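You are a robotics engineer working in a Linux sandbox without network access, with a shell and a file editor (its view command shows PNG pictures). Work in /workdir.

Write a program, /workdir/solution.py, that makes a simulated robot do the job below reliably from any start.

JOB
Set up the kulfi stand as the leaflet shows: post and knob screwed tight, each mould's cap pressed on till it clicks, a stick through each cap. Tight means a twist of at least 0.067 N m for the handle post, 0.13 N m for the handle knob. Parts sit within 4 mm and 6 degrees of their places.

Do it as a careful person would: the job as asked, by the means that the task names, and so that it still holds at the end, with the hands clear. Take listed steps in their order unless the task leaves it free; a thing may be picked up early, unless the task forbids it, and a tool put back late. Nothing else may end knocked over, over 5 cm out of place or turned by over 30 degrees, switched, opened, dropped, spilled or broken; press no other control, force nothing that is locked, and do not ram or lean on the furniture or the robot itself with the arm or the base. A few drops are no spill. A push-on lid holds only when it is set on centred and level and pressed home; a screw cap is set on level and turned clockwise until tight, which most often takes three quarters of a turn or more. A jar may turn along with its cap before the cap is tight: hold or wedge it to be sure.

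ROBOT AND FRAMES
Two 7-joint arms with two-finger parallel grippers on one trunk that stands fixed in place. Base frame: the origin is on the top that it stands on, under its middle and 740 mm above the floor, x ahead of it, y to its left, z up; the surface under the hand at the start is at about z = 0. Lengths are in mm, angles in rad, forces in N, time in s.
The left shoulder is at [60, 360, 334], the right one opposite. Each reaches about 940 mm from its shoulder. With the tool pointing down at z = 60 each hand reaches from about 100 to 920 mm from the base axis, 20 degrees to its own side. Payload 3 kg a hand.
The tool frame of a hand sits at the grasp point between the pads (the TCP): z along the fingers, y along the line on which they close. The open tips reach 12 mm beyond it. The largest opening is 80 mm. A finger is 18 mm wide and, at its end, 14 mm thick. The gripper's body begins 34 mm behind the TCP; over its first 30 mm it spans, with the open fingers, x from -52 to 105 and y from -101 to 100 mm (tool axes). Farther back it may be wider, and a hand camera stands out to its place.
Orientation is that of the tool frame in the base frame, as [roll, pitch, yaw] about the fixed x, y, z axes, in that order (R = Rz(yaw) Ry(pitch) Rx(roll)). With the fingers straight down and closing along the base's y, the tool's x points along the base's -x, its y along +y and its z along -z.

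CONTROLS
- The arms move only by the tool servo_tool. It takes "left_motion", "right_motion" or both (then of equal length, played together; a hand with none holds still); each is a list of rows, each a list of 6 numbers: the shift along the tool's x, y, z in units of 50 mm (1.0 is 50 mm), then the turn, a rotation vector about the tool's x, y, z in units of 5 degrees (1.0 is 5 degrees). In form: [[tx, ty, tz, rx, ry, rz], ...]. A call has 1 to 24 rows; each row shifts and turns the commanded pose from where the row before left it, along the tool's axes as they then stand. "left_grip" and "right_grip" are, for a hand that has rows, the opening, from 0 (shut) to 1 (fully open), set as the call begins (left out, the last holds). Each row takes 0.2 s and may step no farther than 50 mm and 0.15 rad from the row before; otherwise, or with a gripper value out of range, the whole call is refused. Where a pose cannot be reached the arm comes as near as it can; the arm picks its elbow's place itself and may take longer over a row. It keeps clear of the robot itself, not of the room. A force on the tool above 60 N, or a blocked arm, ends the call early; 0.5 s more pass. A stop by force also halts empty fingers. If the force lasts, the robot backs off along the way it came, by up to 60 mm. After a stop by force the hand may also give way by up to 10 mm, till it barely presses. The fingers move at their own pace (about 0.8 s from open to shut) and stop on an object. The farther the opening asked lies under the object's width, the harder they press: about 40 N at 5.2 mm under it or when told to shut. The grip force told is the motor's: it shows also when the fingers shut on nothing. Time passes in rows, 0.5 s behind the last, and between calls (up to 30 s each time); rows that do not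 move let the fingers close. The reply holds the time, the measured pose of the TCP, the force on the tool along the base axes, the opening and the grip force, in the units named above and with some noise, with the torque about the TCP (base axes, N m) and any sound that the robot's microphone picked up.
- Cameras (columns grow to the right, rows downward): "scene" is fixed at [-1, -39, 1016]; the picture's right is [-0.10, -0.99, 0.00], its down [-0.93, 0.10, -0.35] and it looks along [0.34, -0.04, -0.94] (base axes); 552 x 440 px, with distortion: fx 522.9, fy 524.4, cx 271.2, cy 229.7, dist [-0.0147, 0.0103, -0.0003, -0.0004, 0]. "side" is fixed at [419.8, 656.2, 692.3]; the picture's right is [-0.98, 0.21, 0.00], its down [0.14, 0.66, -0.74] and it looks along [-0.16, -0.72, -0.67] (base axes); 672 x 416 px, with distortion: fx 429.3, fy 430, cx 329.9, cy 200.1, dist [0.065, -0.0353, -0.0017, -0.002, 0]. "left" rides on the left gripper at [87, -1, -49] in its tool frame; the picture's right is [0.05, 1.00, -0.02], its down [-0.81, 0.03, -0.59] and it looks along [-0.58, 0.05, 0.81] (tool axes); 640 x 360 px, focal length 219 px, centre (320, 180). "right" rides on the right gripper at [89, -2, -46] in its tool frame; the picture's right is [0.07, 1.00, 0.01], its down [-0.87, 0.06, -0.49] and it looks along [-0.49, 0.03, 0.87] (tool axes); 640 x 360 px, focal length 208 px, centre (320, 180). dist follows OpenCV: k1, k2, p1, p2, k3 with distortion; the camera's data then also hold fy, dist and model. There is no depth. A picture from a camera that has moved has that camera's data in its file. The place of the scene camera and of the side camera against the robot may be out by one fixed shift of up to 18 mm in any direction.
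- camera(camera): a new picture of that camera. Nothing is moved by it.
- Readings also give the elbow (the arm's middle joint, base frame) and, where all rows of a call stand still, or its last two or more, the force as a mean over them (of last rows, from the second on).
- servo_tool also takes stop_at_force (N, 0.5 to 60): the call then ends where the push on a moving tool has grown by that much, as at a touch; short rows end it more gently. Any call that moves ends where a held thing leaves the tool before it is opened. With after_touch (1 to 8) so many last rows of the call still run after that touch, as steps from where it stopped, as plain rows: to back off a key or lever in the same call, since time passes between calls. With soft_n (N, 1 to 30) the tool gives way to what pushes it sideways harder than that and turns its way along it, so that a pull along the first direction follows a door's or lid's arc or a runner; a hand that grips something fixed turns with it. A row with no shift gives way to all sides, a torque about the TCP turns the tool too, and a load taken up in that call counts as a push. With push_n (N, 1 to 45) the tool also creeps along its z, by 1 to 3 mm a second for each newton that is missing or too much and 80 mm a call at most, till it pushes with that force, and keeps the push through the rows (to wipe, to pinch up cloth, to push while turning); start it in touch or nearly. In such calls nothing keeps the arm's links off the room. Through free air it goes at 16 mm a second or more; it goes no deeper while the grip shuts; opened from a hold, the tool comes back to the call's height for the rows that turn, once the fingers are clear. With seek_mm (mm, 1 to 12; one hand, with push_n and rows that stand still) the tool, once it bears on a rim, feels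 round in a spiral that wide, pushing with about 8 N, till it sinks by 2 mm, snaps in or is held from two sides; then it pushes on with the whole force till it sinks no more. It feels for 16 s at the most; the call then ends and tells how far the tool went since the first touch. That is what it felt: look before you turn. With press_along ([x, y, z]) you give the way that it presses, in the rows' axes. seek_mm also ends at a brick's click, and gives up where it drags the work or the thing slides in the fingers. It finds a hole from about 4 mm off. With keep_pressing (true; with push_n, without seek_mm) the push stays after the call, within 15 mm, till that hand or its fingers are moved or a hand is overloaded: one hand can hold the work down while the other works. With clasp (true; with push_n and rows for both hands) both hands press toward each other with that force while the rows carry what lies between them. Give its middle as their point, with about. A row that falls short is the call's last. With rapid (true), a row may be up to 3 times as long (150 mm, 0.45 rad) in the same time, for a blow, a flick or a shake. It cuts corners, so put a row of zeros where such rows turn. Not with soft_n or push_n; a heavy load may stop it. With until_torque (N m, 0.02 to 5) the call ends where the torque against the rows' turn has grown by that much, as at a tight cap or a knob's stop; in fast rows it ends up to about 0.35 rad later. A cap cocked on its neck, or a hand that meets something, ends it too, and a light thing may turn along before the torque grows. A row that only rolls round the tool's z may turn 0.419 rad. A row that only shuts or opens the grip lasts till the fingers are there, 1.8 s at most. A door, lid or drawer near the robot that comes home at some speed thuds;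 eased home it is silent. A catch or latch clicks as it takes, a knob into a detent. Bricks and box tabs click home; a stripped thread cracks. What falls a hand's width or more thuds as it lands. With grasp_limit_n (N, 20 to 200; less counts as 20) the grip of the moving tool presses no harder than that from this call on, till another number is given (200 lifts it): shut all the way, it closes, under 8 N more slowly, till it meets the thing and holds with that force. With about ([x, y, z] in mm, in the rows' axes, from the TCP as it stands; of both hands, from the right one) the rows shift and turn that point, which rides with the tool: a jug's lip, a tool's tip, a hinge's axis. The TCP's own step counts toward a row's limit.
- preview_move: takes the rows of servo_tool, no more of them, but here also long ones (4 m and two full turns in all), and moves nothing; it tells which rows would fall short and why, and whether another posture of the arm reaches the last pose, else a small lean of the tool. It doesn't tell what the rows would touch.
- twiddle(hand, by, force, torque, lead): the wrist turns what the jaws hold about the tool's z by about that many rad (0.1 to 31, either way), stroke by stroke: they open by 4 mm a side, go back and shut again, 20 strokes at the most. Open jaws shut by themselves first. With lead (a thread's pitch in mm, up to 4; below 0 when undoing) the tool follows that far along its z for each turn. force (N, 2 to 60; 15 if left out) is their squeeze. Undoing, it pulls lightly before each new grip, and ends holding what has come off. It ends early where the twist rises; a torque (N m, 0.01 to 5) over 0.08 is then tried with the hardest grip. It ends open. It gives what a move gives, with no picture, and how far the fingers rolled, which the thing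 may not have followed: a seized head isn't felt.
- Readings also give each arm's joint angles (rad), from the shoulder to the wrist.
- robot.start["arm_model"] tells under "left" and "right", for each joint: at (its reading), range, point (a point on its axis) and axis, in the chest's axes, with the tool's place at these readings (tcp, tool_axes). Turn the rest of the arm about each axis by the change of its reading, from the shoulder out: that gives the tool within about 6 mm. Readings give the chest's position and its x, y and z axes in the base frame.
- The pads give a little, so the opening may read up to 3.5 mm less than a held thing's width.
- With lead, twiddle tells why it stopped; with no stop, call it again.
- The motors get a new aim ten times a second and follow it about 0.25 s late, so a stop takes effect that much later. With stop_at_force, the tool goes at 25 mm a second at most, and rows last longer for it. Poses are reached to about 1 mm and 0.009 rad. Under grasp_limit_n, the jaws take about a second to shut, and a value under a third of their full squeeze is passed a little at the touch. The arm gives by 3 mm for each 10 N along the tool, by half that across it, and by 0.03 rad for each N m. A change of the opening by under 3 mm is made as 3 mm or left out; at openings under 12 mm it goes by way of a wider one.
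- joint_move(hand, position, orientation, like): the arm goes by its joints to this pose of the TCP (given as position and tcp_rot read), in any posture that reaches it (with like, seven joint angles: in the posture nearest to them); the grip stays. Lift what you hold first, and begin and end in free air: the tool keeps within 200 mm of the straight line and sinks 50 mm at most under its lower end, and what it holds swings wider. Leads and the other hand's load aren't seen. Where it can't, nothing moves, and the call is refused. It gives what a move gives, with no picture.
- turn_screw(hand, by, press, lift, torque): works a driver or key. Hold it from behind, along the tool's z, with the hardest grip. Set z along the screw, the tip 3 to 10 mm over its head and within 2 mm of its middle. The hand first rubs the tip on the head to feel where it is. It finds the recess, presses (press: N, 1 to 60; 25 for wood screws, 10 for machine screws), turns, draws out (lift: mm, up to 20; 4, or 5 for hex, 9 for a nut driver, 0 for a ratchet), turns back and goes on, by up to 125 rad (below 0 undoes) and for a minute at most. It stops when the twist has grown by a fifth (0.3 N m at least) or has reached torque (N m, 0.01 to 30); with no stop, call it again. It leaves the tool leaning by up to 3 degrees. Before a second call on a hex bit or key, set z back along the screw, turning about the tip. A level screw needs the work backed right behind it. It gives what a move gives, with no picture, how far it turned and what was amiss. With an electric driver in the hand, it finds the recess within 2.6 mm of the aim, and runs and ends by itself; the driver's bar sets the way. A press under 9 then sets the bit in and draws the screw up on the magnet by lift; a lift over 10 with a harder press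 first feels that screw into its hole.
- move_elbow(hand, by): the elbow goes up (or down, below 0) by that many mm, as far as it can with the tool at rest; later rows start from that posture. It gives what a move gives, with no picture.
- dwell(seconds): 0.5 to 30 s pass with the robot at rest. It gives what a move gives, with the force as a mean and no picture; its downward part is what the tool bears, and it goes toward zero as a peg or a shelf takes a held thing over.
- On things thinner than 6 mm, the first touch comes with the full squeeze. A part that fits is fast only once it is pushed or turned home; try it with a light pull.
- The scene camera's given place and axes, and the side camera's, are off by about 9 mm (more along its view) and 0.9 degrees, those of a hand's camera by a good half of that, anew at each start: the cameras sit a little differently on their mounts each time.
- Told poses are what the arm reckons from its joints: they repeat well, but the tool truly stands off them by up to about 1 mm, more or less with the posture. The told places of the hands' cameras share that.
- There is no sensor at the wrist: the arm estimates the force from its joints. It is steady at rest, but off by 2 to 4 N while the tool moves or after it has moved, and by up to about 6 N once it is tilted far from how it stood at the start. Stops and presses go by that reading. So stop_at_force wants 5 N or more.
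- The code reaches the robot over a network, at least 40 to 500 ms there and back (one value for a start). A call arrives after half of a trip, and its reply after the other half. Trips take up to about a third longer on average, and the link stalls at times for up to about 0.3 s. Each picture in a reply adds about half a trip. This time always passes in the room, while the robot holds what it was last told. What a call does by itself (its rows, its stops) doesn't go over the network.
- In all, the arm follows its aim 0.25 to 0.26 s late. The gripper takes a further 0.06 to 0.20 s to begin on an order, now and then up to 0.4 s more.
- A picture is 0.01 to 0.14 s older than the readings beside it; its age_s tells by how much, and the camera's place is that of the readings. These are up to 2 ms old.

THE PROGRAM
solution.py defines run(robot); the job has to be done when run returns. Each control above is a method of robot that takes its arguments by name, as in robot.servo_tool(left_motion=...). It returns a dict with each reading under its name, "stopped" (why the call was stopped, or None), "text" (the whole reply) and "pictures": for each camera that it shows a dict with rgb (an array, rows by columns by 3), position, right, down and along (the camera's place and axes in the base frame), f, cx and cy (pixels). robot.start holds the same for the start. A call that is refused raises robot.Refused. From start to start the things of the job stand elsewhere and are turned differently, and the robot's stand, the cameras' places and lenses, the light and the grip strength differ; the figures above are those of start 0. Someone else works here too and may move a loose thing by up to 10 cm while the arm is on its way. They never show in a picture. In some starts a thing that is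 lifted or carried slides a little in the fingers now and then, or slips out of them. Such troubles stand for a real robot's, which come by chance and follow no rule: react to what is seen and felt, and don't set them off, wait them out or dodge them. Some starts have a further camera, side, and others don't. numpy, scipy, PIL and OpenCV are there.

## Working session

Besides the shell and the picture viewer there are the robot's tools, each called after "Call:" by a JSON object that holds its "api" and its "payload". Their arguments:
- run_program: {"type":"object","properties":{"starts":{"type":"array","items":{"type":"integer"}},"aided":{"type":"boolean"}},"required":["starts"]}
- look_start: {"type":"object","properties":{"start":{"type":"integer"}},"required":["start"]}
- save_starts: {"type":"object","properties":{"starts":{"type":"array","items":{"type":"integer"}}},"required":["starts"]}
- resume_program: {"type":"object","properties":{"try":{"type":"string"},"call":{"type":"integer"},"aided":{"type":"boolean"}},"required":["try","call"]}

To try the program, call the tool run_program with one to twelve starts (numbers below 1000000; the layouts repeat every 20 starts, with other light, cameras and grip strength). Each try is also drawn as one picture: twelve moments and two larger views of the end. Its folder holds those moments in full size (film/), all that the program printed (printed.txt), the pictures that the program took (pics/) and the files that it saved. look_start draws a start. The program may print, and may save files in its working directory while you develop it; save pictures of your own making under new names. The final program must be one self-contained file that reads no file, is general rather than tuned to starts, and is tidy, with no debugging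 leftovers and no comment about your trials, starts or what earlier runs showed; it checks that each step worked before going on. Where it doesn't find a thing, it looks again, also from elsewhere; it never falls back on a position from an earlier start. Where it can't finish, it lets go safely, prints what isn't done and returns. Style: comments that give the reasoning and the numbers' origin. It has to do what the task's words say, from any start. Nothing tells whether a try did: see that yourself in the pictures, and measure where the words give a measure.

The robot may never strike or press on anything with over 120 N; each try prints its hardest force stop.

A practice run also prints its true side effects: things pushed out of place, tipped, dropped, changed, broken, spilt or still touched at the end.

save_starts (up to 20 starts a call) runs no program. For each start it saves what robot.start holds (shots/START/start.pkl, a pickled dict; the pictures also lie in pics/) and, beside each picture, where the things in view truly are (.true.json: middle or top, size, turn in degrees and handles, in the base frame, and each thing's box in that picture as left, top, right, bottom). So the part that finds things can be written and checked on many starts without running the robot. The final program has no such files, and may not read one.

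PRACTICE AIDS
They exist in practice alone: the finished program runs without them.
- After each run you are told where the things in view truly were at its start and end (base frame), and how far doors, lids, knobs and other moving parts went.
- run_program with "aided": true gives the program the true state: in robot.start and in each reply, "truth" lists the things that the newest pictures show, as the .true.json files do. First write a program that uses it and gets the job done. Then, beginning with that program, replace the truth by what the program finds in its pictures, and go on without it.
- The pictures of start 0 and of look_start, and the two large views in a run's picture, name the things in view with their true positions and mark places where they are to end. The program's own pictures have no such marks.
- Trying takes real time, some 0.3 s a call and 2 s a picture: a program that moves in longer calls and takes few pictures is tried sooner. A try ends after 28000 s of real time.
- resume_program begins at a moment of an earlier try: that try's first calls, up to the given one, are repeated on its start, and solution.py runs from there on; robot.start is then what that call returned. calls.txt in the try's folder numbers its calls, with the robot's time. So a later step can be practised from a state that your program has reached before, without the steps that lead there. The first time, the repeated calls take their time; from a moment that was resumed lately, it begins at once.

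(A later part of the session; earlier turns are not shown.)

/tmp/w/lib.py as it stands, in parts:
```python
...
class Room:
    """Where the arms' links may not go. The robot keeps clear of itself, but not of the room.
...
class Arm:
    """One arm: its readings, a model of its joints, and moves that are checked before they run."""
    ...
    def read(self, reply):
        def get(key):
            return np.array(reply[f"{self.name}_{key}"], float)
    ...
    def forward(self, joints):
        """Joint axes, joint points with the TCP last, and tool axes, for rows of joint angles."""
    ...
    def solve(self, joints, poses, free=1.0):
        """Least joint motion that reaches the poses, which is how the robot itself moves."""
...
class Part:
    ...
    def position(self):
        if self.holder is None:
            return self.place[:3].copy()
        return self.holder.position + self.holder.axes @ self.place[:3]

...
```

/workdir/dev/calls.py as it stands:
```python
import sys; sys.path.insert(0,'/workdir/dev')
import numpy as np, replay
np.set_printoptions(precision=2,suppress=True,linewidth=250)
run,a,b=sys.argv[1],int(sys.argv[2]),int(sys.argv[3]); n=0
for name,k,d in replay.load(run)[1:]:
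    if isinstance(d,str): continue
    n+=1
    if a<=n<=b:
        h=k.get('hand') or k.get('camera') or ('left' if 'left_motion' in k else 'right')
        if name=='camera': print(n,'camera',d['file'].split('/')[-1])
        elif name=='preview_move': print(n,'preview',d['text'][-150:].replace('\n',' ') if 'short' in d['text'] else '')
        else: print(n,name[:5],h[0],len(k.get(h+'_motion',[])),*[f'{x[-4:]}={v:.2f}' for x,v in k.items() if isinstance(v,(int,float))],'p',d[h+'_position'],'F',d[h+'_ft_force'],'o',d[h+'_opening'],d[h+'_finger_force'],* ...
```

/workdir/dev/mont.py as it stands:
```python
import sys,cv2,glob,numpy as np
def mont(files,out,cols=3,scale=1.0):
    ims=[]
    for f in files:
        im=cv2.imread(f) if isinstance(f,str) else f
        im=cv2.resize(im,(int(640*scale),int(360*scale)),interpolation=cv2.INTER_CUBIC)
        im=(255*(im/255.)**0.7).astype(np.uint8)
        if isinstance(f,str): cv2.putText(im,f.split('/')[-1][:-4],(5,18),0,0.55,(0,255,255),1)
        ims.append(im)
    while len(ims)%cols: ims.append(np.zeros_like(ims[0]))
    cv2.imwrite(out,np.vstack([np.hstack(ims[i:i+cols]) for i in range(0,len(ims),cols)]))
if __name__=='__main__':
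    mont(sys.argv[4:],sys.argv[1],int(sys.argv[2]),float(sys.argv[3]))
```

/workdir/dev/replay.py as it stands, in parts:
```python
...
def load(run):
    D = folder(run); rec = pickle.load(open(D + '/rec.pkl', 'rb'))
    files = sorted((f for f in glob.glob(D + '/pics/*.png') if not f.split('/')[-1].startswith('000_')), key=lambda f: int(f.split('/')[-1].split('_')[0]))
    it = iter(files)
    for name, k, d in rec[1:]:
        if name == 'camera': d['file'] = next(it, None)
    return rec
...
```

```bash
cd /workdir; for s in 61 62 65; do echo == $s; dev/ev 047_start$s 400 400 'DROP|TROUBLE|choose_grasp|seize.*=|lower|FAILED|nearest|bring|set_upright' | grep -n -i -E "mould|TROUBLE|lower|bring" | awk '/DROP mould|left the tool/ && !s {s=1} s' | head -24 | cut -d: -f2-; done
```

```text
== 61
[554] !! TROUBLE stopped in row 1 (left hand): the held thing left the tool; the commanded pose is now the measured one in bring/get_clear/rise/_checked_play/play
[575] < nearest mould [501.5 67.9 44.3] = [501.5 67.7 -1.51 0. 0. 0.] 0.99 err[-0.4 -0.2 -1.1]
[577] < choose_grasp left False mould[501.5 67.7 -1.51] = [501.5 67.7 81.2 -0. 0.45] 
[595] < bring left False = (3,[252.1 -75.0 81. -1.96 0.46]) held [-35.2 -0.03 73.6 -0. -0.6 -0.]
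[597] < lower left [252.1 -75.0 81. -1.96 0.46] 16 = 0.70
[616] < nearest mould [343.2 105.0 44.1] = [343.1 105.3 -1.09 0. 0. 0.] 0.99 err[0.1 0.4 -0.7]
[618] < choose_grasp left False mould[343.1 105.3 -1.09] = [343.1 105.3 81.7 -0.79 0.45] 
[635] < bring left False = (0,[382.4 -55.3 81.7 -0.92 0.46]) held [-36.3 0. 73.9 0.04 -0.98 0.02]
[637] < lower left [382.4 -55.3 81.7 -0.92 0.46] 16 = 0.68
[658] < nearest mould [446.0 244.4 44.3] = [446.1 244.3 -1.3 0. 0. 0.] 0.98 err[0.2 0.4 -0.9]
[660] < choose_grasp left False mould[446.1 244.3 -1.3] = [446.1 244.3 81.5 -0.26 0.45] 
[677] < bring left False = (4,[293.2 -126.4 80.9 -1.18 0.46]) held [-35.1 -0.15 73.6 -0.05 -0.38 -0.02]
[679] < lower left [293.2 -126.4 80.9 -1.18 0.46] 16 = 0.67
[697] < nearest mould [483.5 -72.7 35.2] = [483.5 -72.5 -9.74 0. 0. 0.] 0.99 err[-0.4 0.4 -0.3]
[699] < choose_grasp left False mould[483.5 -72.5 -9.74] = [483.5 -72.5 77.8 -0.65 0.7] 
[710] DROP mould [367.5 -113.1 274.5]
[711] !! TROUBLE left the tool in add/place/dropping
[964] < nearest mould [143.1 -400.8 6.26] = [150.0 -355.9 8.01 -0.01 -0. 0.02] 0.49 
[964] !! TROUBLE the right hand can't get at a mould that way in choose_grasp
[976] < nearest mould [143.1 -400.8 6.26] = [150.0 -355.9 8.01 -0.01 -0. 0.02] 0.49 
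[976] !! TROUBLE the right hand can't get at a mould that way in choose_grasp
[1044] < nearest mould [365.9 -132.4 43.0] = [365.9 -132.4 -2.34 0. 0. 0.] 0.55 err[7. -15.4 -4.9]
[1046] < choose_grasp right False mould[365.9 -132.4 -2.34] = [365.9 -132.4 85.2 -0.26 0.6] 
[1064] < bring right False = (5,[359.3 -114.6 88.7 0.39 0.61]) held [-49.4 -1.32 74.5 -0.58 -0.77 -0.4]
== 62
[435] DROP mould [227.1 -5. 272.]
[436] !! TROUBLE left the tool in add/place/dropping
[665] < nearest mould [355.5 218.9 50.3] = [355.5 219. 6.11 0. 0. 0.] 0.99 err[-0.5 0. -0.7]
[667] < choose_grasp left False mould[355.5 219. 6.11] = [355.5 219. 86.4 -0.39 0.45] 
[684] !! TROUBLE stopped in row 5 (left hand): the force on the tool passed its limit at 60 N (the readings are from after the stop); the commanded pose is now the measur
[700] !! TROUBLE stopped in row 2 (left hand): the force on the tool passed its limit at 69 N (the readings are from after the stop); the commanded pose is now the measur
[715] < bring left True = (0,[351.0 34.0 86.4 -0.65 0.51]) held [-32.9 0.36 72.7 0.13 -3.1 0.07]
[717] < lower left [351.0 34.0 86.4 -0.65 0.51] 16 = 17.4
[717] !! TROUBLE a mould did not go in in add/place
[734] < bring left True = (2,[227.8 51.8 86.5 -2.62 0.54]) held [-31.7 0.37 73.7 0.14 -4.87 0.07]
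[736] < lower left [227.8 51.8 86.5 -2.62 0.54] 16 = 15.2
[736] !! TROUBLE a mould did not go in in add/place
[754] !! TROUBLE a mould has to be taken anew in add/place
[788] < nearest mould [227.8 -3.22 50.8] = [227.8 -3.22 6.68 0. 0. 0.] 0.88 err[0.8 2.8 -0.1]
[790] < choose_grasp right False mould[227.8 -3.22 6.68] = [227.8 -3.22 81.9 4.32 0.3] 
[817] !! TROUBLE the stand is not to be seen in track_stand
[833] < bring right True = (4,[275.5 -47.5 84.7 -0.79 0.32]) held [-23.8 0.06 74.0 0.04 -1.14 0.01]
[836] < lower right [275.5 -47.5 84.7 -0.79 0.32] 16 = -0.92
[859] < nearest mould [437.1 239.4 50.2] = [436.8 239.4 5.95 0. 0. 0.] 0.99 err[-0.1 0.4 -0.9]
[861] < choose_grasp left False mould[436.8 239.4 5.95] = [436.8 239.4 86.3 -0.26 0.45] 
[879] < bring left False = (0,[346.0 37.4 86.4 -0.65 0.46]) held [-34.7 0. 71.5 0.02 -0.16 0.01]
[881] < lower left [346.0 37.4 86.4 -0.65 0.46] 16 = 0.61
[900] < nearest mould [293.9 215.1 50.4] = [293.7 215.0 6.07 0. 0. 0.] 0.98 err[-0.2 0. -0.7]
[902] < choose_grasp left False mould[293.7 215.0 6.07] = [293.7 215.0 91.3 -0.52 0.6] 
== 65
[467] DROP mould [469.6 13.9 268.6]
[468] !! TROUBLE left the tool in add/place/dropping
[500] < nearest mould [497.5 12.7 16.0] = [481.0 51.4 7.61 0.03 0.02 0.02] 0.65 err[2.4 1.3 2.1]
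[508] < choose_grasp right True mould[481.0 51.4 7.61] = [512.9 -20.4 23.1 2.69 0.45] ROLLED [0.93 0.25 -0.19 2.19 -0.53 0.6 -1.62]
[521] !! TROUBLE the hand met something beside a mould in seize
[543] < nearest mould [462.4 269.7 48.8] = [462.8 269.5 4.75 0. 0. 0.] 0.99 err[-0.2 0.6 -0.6]
[545] < choose_grasp left False mould[462.8 269.5 4.75] = [462.8 269.5 84.0 -0.26 0.45] 
[563] < bring left False = (0,[369.2 -44.8 83.7 -0.52 0.45]) held [-32.5 0.14 70.7 0.08 -0.57 0.04]
[565] < lower left [369.2 -44.8 83.7 -0.52 0.45] 16 = 0.50
[583] < nearest mould [498.6 12.0 16.0] = [479.6 51.9 9.02 -0.01 0. 0.] 0.76 err[1.5 1.7 1.6]
[588] < choose_grasp left True mould[479.6 51.9 9.02] = [512.4 -20.1 21.0 2.7 0.45] ROLLED [0.29 0.49 0.36 1.76 2.72 -0.39 0.33]
[609] !! TROUBLE the grip missed a mould in seize
[633] < nearest mould [497.8 12.3 14.9] = [418.3 35.4 8.42 0.01 0.01 -0.] 0.77 err[0.2 1.1 0.8]
[639] < choose_grasp left True mould[418.3 35.4 8.42] = [482.4 -11.1 20.1 -0.16 0.45] ROLLED [1.66 0.96 -1.32 1.81 0.88 1.73 -0.22]
[682] < bring left False = (4,[308.4 -135.2 85.3 -4.06 -0.93]) held [63.8 -0. 47.4 0. 0. 0.]
[684] < lower left [308.4 -135.2 85.3 -4.06 -0.93] 16 = 50.5
[684] !! TROUBLE a mould did not go in in add/place
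[704] < bring left True = (5,[364.4 -106.7 85.3 -4.06 -0.93]) held [63.8 -0. 47.4 0. 0. 0.]
[706] < lower left [364.4 -106.7 85.3 -4.06 -0.93] 16 = 51.0
[706] !! TROUBLE a mould did not go in in add/place
[744] !! TROUBLE a mould has to be taken anew in add/place
[769] < nearest mould [111.3 215.4 40.3] = [111.0 215.4 -3.34 0. 0. 0.] 0.97 err[0.1 0.5 -0.7]
[771] < choose_grasp left False mould[111.0 215.4 -3.34] = [111.0 215.4 80.8 -1.18 0.8] 
[793] < bring left False = (4,[308.0 -135.1 87.5 -1.05 0.81]) held [-59.1 0.04 56.3 0.01 -0.7 0.01]
```

```bash
cd /workdir; python3 dev/calls.py 047_start65 640 690 | grep -v preview | cut -c1-160 | tail -28; python3 dev/calls.py 047_start57 470 474 | cut -c1-160;
```

```text
657 servo l 4 p [482.3, -10.5, 94.9] F [-0.9, -1.3, -0.9] o 42.6 53.2  
659 servo l 7 p [456.2, 26.0, 189.6] F [0.7, -0.4, 0.8] o 42.6 53.4  
660 joint l 0 p [416.6, 41.3, 146.8] F [-1.0, -1.0, -0.8] o 42.6 54.3  
661 joint l 0 p [379.2, 37.4, 144.5] F [-1.0, -1.6, -0.6] o 42.6 53.5  
662 joint l 0 p [354.3, 25.6, 173.4] F [-1.2, -1.6, -0.6] o 42.6 53.5  
663 joint l 0 p [343.2, 13.5, 223.7] F [-0.8, -1.6, -2.3] o 42.6 53.8  
664 joint l 0 p [339.4, 7.6, 287.9] F [0.2, -2.0, 0.5] o 42.6 53.2  
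665 joint l 0 p [339.4, 7.6, 287.6] F [-2.6, -3.0, 0.4] o 42.6 53.8  
667 servo l 6 p [340.9, -76.0, 268.4] F [-0.8, -1.8, 0.2] o 42.6 53.4  
668 camera 727_left.png
670 servo l 6 p [323.6, -172.7, 267.9] F [-1.3, -2.9, -1.7] o 42.6 53.9  
671 camera 730_left.png
674 servo l 24 p [311.2, -140.7, 268.1] F [-2.9, -1.2, -0.2] o 42.3 54.0  
675 servo l 6 p [308.0, -135.2, 242.8] F [-3.0, -3.5, -1.6] o 42.3 53.2  
676 joint l 0 p [307.6, -135.3, 242.8] F [-2.8, -4.6, -0.3] o 42.3 53.5  
677 camera 737_left.png
678 servo l 5 p [308.9, -135.1, 147.7] F [-3.1, -3.2, -0.8] o 42.3 53.6  
679 camera 739_left.png
680 servo l 2 p [308.9, -135.2, 142.7] F [-2.7, -4.5, 2.1] o 42.3 53.6  
681 servo l 2 p [307.9, -135.0, 141.8] F [-4.0, -3.1, -0.1] o 42.3 53.6  
682 servo l 2 p [308.9, -135.1, 142.7] F [-4.4, -2.8, 0.6] o 42.3 53.5  
683 servo l 23 orce=7.00 p [309.1, -135.5, 135.9] F [-0.9, -3.1, 2.0] o 42.3 53.5 STOP 
684 servo l 22 orce=7.00 p [308.9, -135.3, 135.9] F [-2.4, -2.5, 1.0] o 42.3 52.9 STOP 
685 servo l 3 p [307.8, -135.2, 136.0] F [-2.5, -2.8, 0.3] o 42.3 53.1  
686 servo l 6 p [308.7, -134.3, 267.8] F [-1.7, -5.6, -1.6] o 42.3 53.4  
688 servo l 24 p [336.7, -85.0, 267.9] F [-1.2, -0.5, 0.9] o 42.3 53.1  
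689 servo l 6 p [340.3, -76.5, 267.4] F [-1.8, -1.7, -0.2] o 42.3 52.4  
690 camera 750_left.png
470 servo l 1 grip=0.00 p [346.0, 339.2, 82.2] F [0.8, 1.5, 1.2] o 42.8 59.0  
471 servo l 3 p [345.8, 339.3, 110.6] F [0.8, 0.9, 0.8] o 42.8 59.7  
472 servo l 6 p [346.4, 340.1, 233.9] F [0.3, 0.1, -0.9] o 0.0 22.3 STOP 
473 servo l 3 p [346.6, 340.1, 234.0] F [0.9, 0.0, -0.5] o 0.0 44.5  
474 servo l 1 grip=0.17 p [346.6, 340.1, 233.9] F [0.8, 0.0, -0.4] o 14.0 0.1  
```

```bash
cd /workdir; python3 dev/mont.py v/a.png 2 1 runs/047_start65/pics/739_left.png runs/047_start65/pics/737_left.png runs/047_start57/pics/573_left.png runs/047_start57/pics/577_left.png
```

```text
(no output)
```

View /workdir/v/a.png

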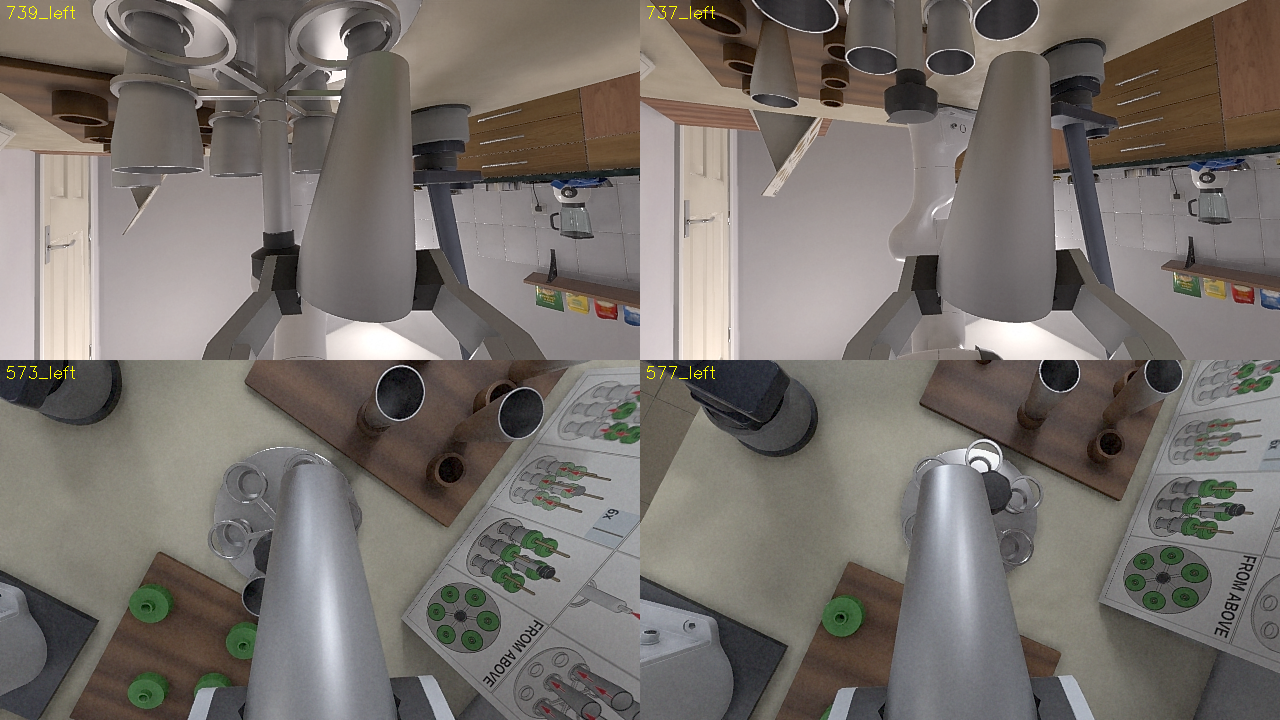

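```bash
cd /workdir; grep -n "89 N" runs/047_start61/log.txt | cut -c1-330; n=$(grep "89 N" runs/047_start61/log.txt | head -1 | sed -E 's/^\[([0-9]+).*/\1/'); dev/ev 047_start61 $((n-90)) 12 'DROP|TROUBLE|choose_grasp|seize.*=|lower|FAILED|nearest|bring|set_upright|joints off'; python3 dev/calls.py 047_start61 $((n-8)) $((n+3)) q | cut -c1-200; echo; grep "blocked" runs/047_start65/log.txt | cut -c1-330;  n=$(grep "blocked" runs/047_start65/log.txt | head -1 | sed -E 's/^\[([0-9]+).*/\1/'); dev/ev 047_start65 $((n-30)) 6 'DROP|TROUBLE|choose_grasp|seize.*=|lower|FAILED|nearest|bring|set_upright|joints off'; python3 dev/calls.py 047_start65 $((n-5)) $((n+2)) q | cut -c1-200
```

```text
597:[1768 2787s]    stopped: stopped in row 10 (right hand): the force on the tool passed its limit at 89 N (the readings are from after th
598:[1768 2787s] !! TROUBLE stopped in row 10 (right hand): the force on the tool passed its limit at 89 N (the readings are from after the stop); the commanded pose is now the measured one in take/travel/_checked_play/play
[1681] < nearest stick [464.8 -307.1 67.7] = [465.8 -317.3 -1.75 0. 0. 0.] 0.69 err[-0.2 -0.3 -1.3]
[1683] < choose_grasp right False stick[465.8 -317.3 -1.75] = [465.8 -317.3 119.3 0.79 0.3] 
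[1689] < seize right [466.3 -317.4 119.3 0.78 0.3] open 6.3 upright 0.30
[1701] < bring right False = (4,[289.4 -125.2 124.4 -0.92 0.3]) held [-35.6 0. 115.6 0. 0. 0.]
[1704] < lower stick False = -1.0
[1744] < nearest stick [442.8 -373.8 3.8] = [452.8 -442.5 3.96 0. 0. -0.] 0.78 err[0. 0.2 1.6]
[1746] < choose_grasp right False stick[452.8 -442.5 3.96] = [451.0 -429.8 15.0 1.95 0.] 
[1750] !! TROUBLE a stick is no longer where it was in take
[1764] < nearest stick [443. -373.7 3.62] = [453.1 -442.9 3.01 -0.03 -0. -0.01] 0.77 err[0.2 -0.2 1.3]
[1766] < choose_grasp right False stick[453.1 -442.9 3.01] = [445.7 -392.1 17.7 -0.73 0.7] 
[1768] !! TROUBLE stopped in row 10 (right hand): the force on the tool passed its limit at 89 N (the readings are from after the stop); the commanded pose is now the mea
[1780] < nearest stick [466.3 -275. 67.7] = [465.8 -274.9 -1.75 0. 0. 0.] 0.74 err[-0.1 0. -1.3]
1760 camera 1833_right.png
1761 joint r 0 p [429.8, -469.2, 219.4] F [2.5, 0.6, -1.1] o 79.8 0.1 q [-0.26 -0.15 -0.03  2.51 -0.    1.08  0.  ]  
1762 preview 
1763 servo r 8 grip=1.00 p [521.8, -410.2, 203.7] F [1.4, -0.9, -1.2] o 79.8 0.1 q [-0.23  0.19  0.01  2.15  0.32  1.29  0.44]  
1764 camera 1837_right.png
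1765 preview 
1766 preview 
1767 preview 
1768 servo r 10 grip=0.39 p [447.6, -393.0, 45.9] F [0.4, -3.0, 3.4] o 31.3 0.1 q [-0.23  0.45  0.02  2.29  0.37  1.06  0.22] STOP 
1769 servo r 3 p [447.6, -393.0, 45.9] F [0.4, -3.3, 3.4] o 31.3 0.0 q [-0.23  0.45  0.02  2.29  0.37  1.06  0.22]  
1770 servo r 6 p [447.2, -392.0, 191.0] F [1.9, -0.3, -1.3] o 31.5 0.0 q [-0.23  0.12 -0.    2.31  0.32  1.37  0.33]  
1771 preview 

[520 973s]    stopped: stopped in row 4 (right hand): the arm was blocked (forearm on something outside); the commanded pose is now t
[521 974s]    stopped: stopped in row 3 (right hand): the arm was blocked (forearm on something outside); the commanded pose is now t
[891 1595s]    stopped: stopped in row 9 (right hand): the arm was blocked (hand on something outside); the commanded pose is now the 
[891 1595s] !! TROUBLE stopped in row 9 (right hand): the arm was blocked (hand on something outside); the commanded pose is now the measured one in add/place/dropping/_checked_play/play
[1296 2286s]    stopped: stopped in row 7 (right hand): the arm was blocked (hand on something outside); the commanded pose is now the 
[1297 2288s]    stopped: stopped in row 4 (right hand): the arm was blocked (hand on something outside); the commanded pose is now the 
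[1298 2290s]    stopped: stopped in row 4 (right hand): the arm was blocked (hand on something outside); the commanded pose is now the 
[500] < nearest mould [497.5 12.7 16.0] = [481.0 51.4 7.61 0.03 0.02 0.02] 0.65 err[2.4 1.3 2.1]
[508] < choose_grasp right True mould[481.0 51.4 7.61] = [512.9 -20.4 23.1 2.69 0.45] ROLLED [0.93 0.25 -0.19 2.19 -0.53 0.6 -1.62]
[521] !! TROUBLE the hand met something beside a mould in seize
[543] < nearest mould [462.4 269.7 48.8] = [462.8 269.5 4.75 0. 0. 0.] 0.99 err[-0.2 0.6 -0.6]
[545] < choose_grasp left False mould[462.8 269.5 4.75] = [462.8 269.5 84.0 -0.26 0.45] 
[551] < seize left [462.6 269.2 83.8 -0.27 0.44] open 42.9 upright 0.44
515 camera 570_right.png
516 servo r 2 p [512.9, -21.2, 67.9] F [-0.2, -0.9, -0.4] o 80.0 0.0 q [ 0.97  0.5  -0.3   2.2  -0.79  0.38 -1.24]  
517 servo r 2 p [512.9, -21.2, 67.8] F [-0.3, -0.9, -0.5] o 80.0 0.0 q [ 0.97  0.5  -0.3   2.2  -0.79  0.38 -1.24]  
518 servo r 2 p [513.1, -20.2, 66.8] F [-0.8, -1.5, -0.2] o 80.0 0.0 q [ 0.97  0.51 -0.3   2.2  -0.79  0.38 -1.24]  
519 servo r 9 orce=7.00 p [514.2, -20.4, 37.7] F [-1.1, -1.3, 0.0] o 80.0 0.2 q [ 0.98  0.59 -0.31  2.17 -0.82  0.33 -1.19] STOP 
520 servo r 4 orce=7.00 p [513.9, -16.5, 35.8] F [-0.8, -1.0, 0.2] o 80.0 0.0 q [ 0.99  0.6  -0.32  2.16 -0.83  0.32 -1.17] STOP 
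521 servo r 4 orce=7.00 p [514.6, -17.5, 35.2] F [-1.2, 0.2, 0.7] o 80.0 0.1 q [ 0.98  0.6  -0.31  2.16 -0.83  0.32 -1.18] STOP 
522 servo r 3 p [514.7, -17.5, 35.2] F [-1.2, 0.3, 0.7] o 80.0 0.0 q [ 0.98  0.6  -0.31  2.16 -0.83  0.32 -1.18]  
```

```bash
cd /workdir; grep "TROUBLE" runs/047_start149/log.txt | sed -E 's/the commanded pose is now the measured one//' | cut -c1-170 | uniq -f2 | head -20
```

```text
[534 807s] !! TROUBLE stopped in row 3 (left hand): the held thing left the tool;  in bring/get_clear/rise/_checked_play/play
[619 902s] !! TROUBLE left the tool in add/place/dropping
[919 1333s] !! TROUBLE no mould was found that a hand can get at in choose_part
[962 1392s] !! TROUBLE the right hand can't get at a cap that way in choose_grasp
[1080 1540s] !! TROUBLE stopped in row 3 (right hand): the held thing left the tool;  in add/place/dropping/_checked_play/play
[1185 1677s] !! TROUBLE stopped in row 10 (right hand): the held thing left the tool;  in bring/travel/_checked_play/play
[1226 1740s] !! TROUBLE stopped in row 1 (right hand): the held thing left the tool;  in bring/get_clear/rise/_checked_play/play
[1257 1782s] !! TROUBLE the hand met something beside a cap in seize
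[1403 1988s] !! TROUBLE stopped in row 15 (left hand): the held thing left the tool;  in survey/look_round/look/use/park/reach_any/travel/_checked_play/play
[1541 2198s] !! TROUBLE there is no bare place for a cap in set_upright
[1594 2276s] !! TROUBLE a cap has to be taken anew in add/place
[1637 2329s] !! TROUBLE left the tool in add/place/dropping
[1740 2462s] !! TROUBLE the stand has been moved in bring/check
[1843 2596s] !! TROUBLE left the tool in add/place/dropping
[1884 2654s] !! TROUBLE the hand met something beside a stick in seize
[2069 2900s] !! TROUBLE left the tool in add/place/dropping
[2110 2959s] !! TROUBLE the hand met something beside a stick in seize
```

```bash
cd /workdir; dev/ev 047_start149 950 30 'DROP|TROUBLE|choose_grasp|seize.*=|lower|FAILED|nearest|set_upright|confirm' | cut -c1-150; python3 dev/calls.py 047_start149 1068 1081 | grep -v preview | cut -c1-150
```

```text
[962] < nearest cap [333.0 -289.0 14.9] = [333.2 -289.2 5.95 -0. 0.03 0.] 1.00 
[962] !! TROUBLE the right hand can't get at a cap that way in choose_grasp
[996] < nearest cap [80.0 -97.1 6.49] = [79.8 -97.1 -2.46 0.03 0.04 0.] 0.94 err[0.2 -1.4 0.3]
[998] < choose_grasp right False cap[79.8 -97.1 -2.46] = [80.4 -97.5 14.3 -0.04 0.8] 
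[1006] < seize right [80.8 -97.3 14.3 -0.04 0.8] open 46.2 upright 0.72
[1018] < lower right [255.4 5.45 98.4 -0.79 0.72] 14 = -0.31
[1032] < confirm cap right 4 = 0.83 off [-0.07 -0.93 -0.92] err[0.4 -1.1 -0.1] True
[1064] < nearest cap [168.2 -262.3 14.0] = [168.1 -262.0 6.2 -0.01 0. 0.] 0.99 
[1066] < choose_grasp right False cap[168.1 -262.0 6.2] = [168.1 -261.9 23.0 0.79 0.8] 
[1075] < seize right [167.7 -262.3 22.3 0.78 0.79] open 46.0 upright 0.79
[1080] !! TROUBLE stopped in row 3 (right hand): the held thing left the tool; the commanded pose is now the measured one in add/place/dropping/_check
[1114] < nearest cap [215.7 -48.5 13.2] = [216.0 -49.8 4.02 -0.12 0.02 0.] 0.97 
[1116] < choose_grasp right False cap[216.0 -49.8 4.02] = [216.3 -48.0 19.1 1.7 -0.15] 
[1124] < seize right [216.4 -47.7 19.2 1.7 -0.15] open 46.2 upright -0.32
[1146] < lower right [219.2 104.4 94.9 4.58 -0.4] 14 = 1.81
[1161] < confirm cap right 2 = 0.94 off [0.98 0.12 -1.4] True
[1172] < nearest cap [294.9 -192.8 13.6] = [295.4 -192.7 5.52 0.03 -0.02 0.] 0.99 
[1174] < choose_grasp right False cap[295.4 -192.7 5.52] = [295.2 -193.1 21.6 0.22 0.3] 
[1180] < seize right [295.1 -192.7 21.3 0.22 0.3] open 45.8 upright 0.32
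[1185] !! TROUBLE stopped in row 10 (right hand): the held thing left the tool; the commanded pose is now the measured one in bring/travel/_checked_pl
[1214] < nearest cap [298.6 -104.0 14.0] = [298.6 -104.8 5.35 -0.01 0.02 0.] 1.00 
[1216] < choose_grasp right False cap[298.6 -104.8 5.35] = [298.9 -104.7 20.9 3.93 0.2] 
[1224] < seize right [298.9 -104.6 20.3 3.93 0.2] open 46.4 upright 0.23
[1226] !! TROUBLE stopped in row 1 (right hand): the held thing left the tool; the commanded pose is now the measured one in bring/get_clear/rise/_che
[1250] < nearest cap [370.6 77.5 7.17] = [372.0 77.0 18.2 0. 0. 0.] 0.78 
[1251] < choose_grasp right False cap[372.0 77.0 18.2] = [371.5 77.0 15.9 0.18 0.7] 
[1257] !! TROUBLE the hand met something beside a cap in seize
[1268] < nearest cap [299.6 -105.3 15.0] = [299.5 -105.3 5.62 0.01 0. 0.] 1.00 
[1270] < choose_grasp right False cap[299.5 -105.3 5.62] = [299.6 -105.4 22.3 1.83 0.45] 
[1278] < seize right [300.2 -106.2 21.4 1.83 0.45] open 46.4 upright 0.45
1069 servo r 11 grip=0.74 p [174.4, -255.4, 45.4] F [-1.6, 2.7, -0.8] o 59.0 0.1  
1070 camera 1131_right.png
1071 servo r 2 p [174.5, -255.3, 45.6] F [-1.6, 2.7, -0.8] o 59.0 0.1  
1072 servo r 2 p [174.7, -256.4, 44.5] F [-1.2, 2.6, -1.7] o 59.0 0.0  
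1073 servo r 2 p [174.7, -256.4, 44.5] F [-1.2, 2.7, -1.7] o 59.0 0.0  
1074 servo r 6 orce=7.00 p [167.7, -262.3, 22.3] F [0.4, 0.3, 0.1] o 59.0 0.1  
1075 servo r 1 grip=0.00 p [167.7, -262.3, 22.3] F [0.2, 0.3, 0.3] o 46.0 33.5  
1076 servo r 3 p [174.5, -255.8, 44.9] F [-1.0, 1.2, -1.1] o 46.0 33.0  
1078 servo r 15 p [225.1, -71.7, 198.7] F [-0.2, 1.0, -0.7] o 46.0 33.6  
1080 servo r 7 p [224.9, -72.3, 213.6] F [-0.1, 2.1, -0.1] o 6.3 0.1 STOP thud
1081 servo r 3 p [224.9, -72.3, 213.5] F [-0.5, 1.3, -0.2] o 0.0 20.2  
```

```bash
cd /workdir; dev/build; cat > /tmp/w/jm.py <<'E'
import sys,glob,pickle,types; sys.path[:0]=['/workdir/dev','/tmp/w']
import numpy as np, lib as M
np.set_printoptions(precision=2,suppress=True,linewidth=200)
rows=[]
for D in sorted(glob.glob('/workdir/runs/04[0-7]*')):
    try: rec=pickle.load(open(D+'/rec.pkl','rb'))
    except Exception: continue
    r=types.SimpleNamespace(start=rec[0][2]); arms={h:M.Arm(r,h,M.Room()) for h in('left','right')}; clock=0;n=0
    for name,k,d in rec[1:]:
        ref=isinstance(d,str); n+=not ref
        if name=='joint_move':
            a=arms[k['hand']]
            if np.linalg.norm(a.position-k['position'])<0.5:
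                P=a.forward(np.linspace(a.joints,k['like'],9))[1][:,7]
                rows.append((D[-12:],n,np.abs(a.joints-k['like']).max(),P[0,2]-P[:,2].min(),np.linalg.norm(P-P[0],axis=1).max(),-1 if ref else d['clock']-clock,a.position[2],a.opening))
        if ref: continue
        clock=d.get('clock',clock)
        for h,a in arms.items():
            if h+'_joint angles' in d: a.read(d)
A=np.array([r[2:] for r in rows]); print(len(A),len(set(r[0] for r in rows)))
for lo,hi in((0,.3),(.3,.6),(.6,.9),(.9,1.2),(1.2,1.6),(1.6,9)):
    m=(A[:,0]>lo)&(A[:,0]<=hi); ok=m&(A[:,3]>0)
    if ok.any(): print(lo,hi,m.sum(),'refused',(m&~ok).sum(),'dip',np.percentile(A[m,1],[50,95,100]),'dev',np.percentile(A[m,2],[50,95,100]),'t',np.percentile(A[ok,3],[5,50,95,100]))
for r in rows:
    if r[2]>1.2 or r[5]>5: print(r[:2],np.array(r[2:]))
E
python3 /tmp/w/jm.py | head -60
```

```text
1919 /tmp/w/lib.py
3673 38
0 0.3 1764 refused 1 dip [0.15 1.21 3.68] dev [0.83 1.64 3.85] t [ 1.1   1.6   5.79 14.9 ]
0.3 0.6 1552 refused 6 dip [ 0.14  4.2  13.78] dev [ 2.31  6.94 14.29] t [ 1.4   1.8   3.17 14.8 ]
0.6 0.9 299 refused 4 dip [ 0.18 14.56 22.22] dev [ 9.03 18.52 25.54] t [1.9 2.2 2.9 6.3]
0.9 1.2 38 refused 2 dip [ 0.31 50.85 52.35] dev [19.88 53.72 57.17] t [2.4  2.6  3.25 4.6 ]
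1.2 1.6 14 refused 6 dip [21.77 67.22 86.53] dev [26.13 72.78 95.21] t [2.81 3.55 6.01 6.4 ]
1.6 9 6 refused 2 dip [ 26.62 102.55 109.99] dev [113.16 311.05 357.15] t [1.8  4.35 5.03 5.1 ]
('/040_start71', 4) [  0.25   1.     1.09  10.7  190.1   80.  ]
('/040_start71', 38) [  0.2    0.25   0.28   6.1  204.6   80.  ]
('/040_start71', 74) [  0.24   0.4    0.53   5.7  203.3   80.  ]
('/040_start71', 193) [  1.45   0.34  27.11   3.6  219.1   80.  ]
('/040_start71', 239) [  1.46   0.04  28.19   3.5  219.3   80.  ]
('/041_start71', 4) [  0.25   1.2    1.35  10.6  190.3   80.  ]
('/041_start71', 71) [  0.23   0.12   0.26   6.   202.8   80.  ]
('/042_start20', 4) [  0.29   1.35   1.42  12.2  189.8   80.2 ]
('/042_start20', 72) [  0.24   0.02   0.62   5.4  203.2   80.2 ]
('/042_start21', 4) [  0.32   1.64   1.75  12.8  190.3   79.9 ]
('/042_start22', 4) [  0.31   1.61   1.76  13.2  190.4   80.  ]
('/042_start22', 72) [  0.23   0.     0.58   5.3  203.8   80.  ]
('/042_start25', 4) [  0.29   1.39   1.52  12.7  190.2   80.  ]
('/042_start27', 4) [  0.29   1.25   1.33  12.8  189.9   80.  ]
('/042_start30', 4) [  0.25   1.03   1.16  12.7  189.9   80.  ]
('/042_start30', 72) [  0.27   0.54   0.67   6.   204.1   80.  ]
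('/042_start30', 233) [  0.26   0.91   1.06   6.1  268.8   42.8 ]
('043_start142', 4) [  0.29   1.59   1.79  12.4  189.6   80.  ]
('043_start143', 4) [  0.26   1.18   1.38  12.1  190.7   80.  ]
('043_start143', 47) [  0.21   0.22   0.33   6.1  203.2   80.  ]
('043_start143', 671) [  0.21   0.     0.67   5.6  203.7   80.  ]
('043_start144', 5) [  0.32   1.58   1.72  12.   189.4   79.9 ]
('043_start144', 39) [  0.2    0.29   0.68   6.   203.7   79.9 ]
('043_start144', 948) [  1.33  24.1   25.15   3.   221.    79.6 ]
('043_start144', 979) [  0.17   0.43   0.81   7.6  219.3   79.6 ]
('043_start146', 4) [  0.36   2.45   2.62  12.4  190.    79.9 ]
('043_start146', 278) [  0.38   0.     2.15   5.2  204.1   79.9 ]
('043_start147', 4) [  0.29   1.42   1.57  12.3  190.3   80.1 ]
('043_start147', 701) [  0.2    0.17   0.5    5.3  203.5   80.1 ]
('043_start148', 4) [  0.27   1.48   1.62  12.4  190.    80.  ]
('043_start148', 281) [  1.25  30.14  31.56   3.9  221.1   80.  ]
('043_start148', 284) [  1.8  109.99 117.63  -1.   242.8   80.  ]
('043_start148', 292) [  1.46  86.53  95.21   5.3  203.1   80.  ]
('043_start148', 1178) [  0.36   0.12   2.84   5.2  243.2   80.  ]
('043_start149', 4) [  0.34   2.06   2.24  12.   189.6   80.  ]
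('043_start149', 463) [  2.42   1.01 357.15   5.1  203.9   80.  ]
('043_start149', 742) [  0.25   0.     0.74   5.8  202.9   80.  ]
('043_start149', 1076) [  0.23   0.78   0.81   7.3  203.5   79.6 ]
('043_start150', 4) [  0.27   1.45   1.55  12.6  190.5   80.  ]
('043_start150', 73) [  0.26   0.21   0.25   6.7  203.3   80.  ]
('043_start151', 4) [  0.41   2.92   3.18  12.   189.8   79.9 ]
('043_start151', 73) [  0.24   0.     0.38   5.2  203.7   79.9 ]
('043_start151', 371) [  0.23   0.     0.82   5.8  203.8   79.6 ]
('043_start151', 876) [  1.3    0.11  11.47   3.1  219.2   79.9 ]
('043_start151', 929) [  1.23   0.    12.52   2.7  174.6   46.6 ]
('043_start152', 4) [  0.28   1.47   1.6   13.   190.3   80.1 ]
('043_start153', 4) [  0.33   2.15   2.32  12.   190.4   80.1 ]
('043_start153', 38) [  0.24   0.44   0.78   6.3  204.1   80.1 ]
('043_start153', 351) [  0.17   0.09   0.38   9.5  204.    79.6 ]
('043_start155', 4) [  0.38   2.5    2.64  12.8  190.4   80.  ]
('043_start155', 41) [  0.2    0.59   0.62   8.   203.5   80.  ]
('043_start155', 75) [  0.31   0.3    0.77   6.4  203.4   80.  ]
('/044_start20', 4) [  0.29   1.06   1.12  12.4  190.4   80.2 ]
```

```bash
cd /workdir; cat > /tmp/w/jm2.py <<'E'
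import sys,glob,pickle,types; sys.path[:0]=['/workdir/dev','/tmp/w']
import numpy as np, lib as M
np.set_printoptions(precision=2,suppress=True,linewidth=200)
rows=[]
for D in sorted(glob.glob('/workdir/runs/04[0-7]*')):
    try: rec=pickle.load(open(D+'/rec.pkl','rb'))
    except Exception: continue
    r=types.SimpleNamespace(start=rec[0][2]); arms={h:M.Arm(r,h,M.Room()) for h in('left','right')}; clock=0;n=0
    for name,k,d in rec[1:]:
        ref=isinstance(d,str); n+=not ref
        if name=='joint_move':
            a=arms[k['hand']]; diff=np.abs(a.joints-k['like']).max()
            if np.linalg.norm(a.position-k['position'])<0.5 and diff>0.4:
                steps=np.linspace(a.joints,k['like'],int(diff/0.45)+2)
                steps=a.solve(steps,np.tile(a.pose,(len(steps),1)))[0]
                P=a.forward((steps[1:]+steps[:-1])/2)[1][:,7]
                rows.append((D[-12:],n,diff,np.abs(np.diff(steps,axis=0)).max(),np.linalg.norm(P-a.position,axis=1).max(),ref,*a.joints))
        if ref: continue
        for h,a in arms.items():
            if h+'_joint angles' in d: a.read(d)
A=np.array([r[2:] for r in rows]); print(len(A),len(set(r[0] for r in rows)),np.percentile(A[:,2],[50,90,99]))
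for r in rows:
    if r[4]>9: print(r[:2],np.array(r[2:]))
E
python3 /tmp/w/jm2.py | head -40; cat /tmp/w/ed.py
```

```text
1190 38 [1.88 4.07 7.83]
('043_start148', 284) [ 1.8   0.82 61.7   1.   -0.14  0.54  1.8   2.43 -0.65  0.96  0.48]
('043_start148', 292) [ 1.46  0.49 13.44  0.   -0.18  0.6   1.46  2.38 -0.08  0.82  1.43]
('043_start149', 463) [  2.42   1.72 327.56   0.    -1.24  -0.81   2.17   1.54   0.51   1.68  -0.36]
('/046_start48', 288) [ 1.23  0.45  9.27  0.    0.14  0.59  1.23  2.09 -0.2   1.27  0.86]
('/047_start57', 282) [ 1.85  0.75 32.75  0.   -0.84  0.26  1.82  2.55 -0.42  0.8  -0.12]
('/047_start57', 285) [ 1.94  0.93 60.14  0.   -0.92  0.37  1.93  2.54 -0.5   0.9  -0.07]
('/047_start61', 486) [  1.97   1.02 110.06   0.    -0.99  -0.62   1.84   2.04   0.56   1.31  -0.42]
('/047_start65', 1280) [ 2.    0.95 74.56  1.   -1.05 -0.42  1.88  1.93  0.28  1.65 -0.28]
import re
def sub(f, a, b):
    s = open(f).read(); assert s.count(a) == 1, (f, s.count(a), a[:70]); open(f, 'w').write(s.replace(a, b))
def put(f, name, new, indent='    '):
    """replace a whole function"""
    s = open(f).read(); m = re.search(rf'^{indent}def {name}\(.*?(?=\n+(?:{indent}(?:def |# ----|@)|\S)|\n*\Z)', s, re.S | re.M); assert m, name
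    new = new.strip('\n')
    open(f, 'w').write(s[:m.start()] + new + s[m.end():] if new else s[:m.start()] + s[m.end():].lstrip('\n'))
P1, P2, P3 = ('/workdir/dev/' + n for n in ('p1_motion.py', 'p2_vision.py', 'p3_job.py'))
```

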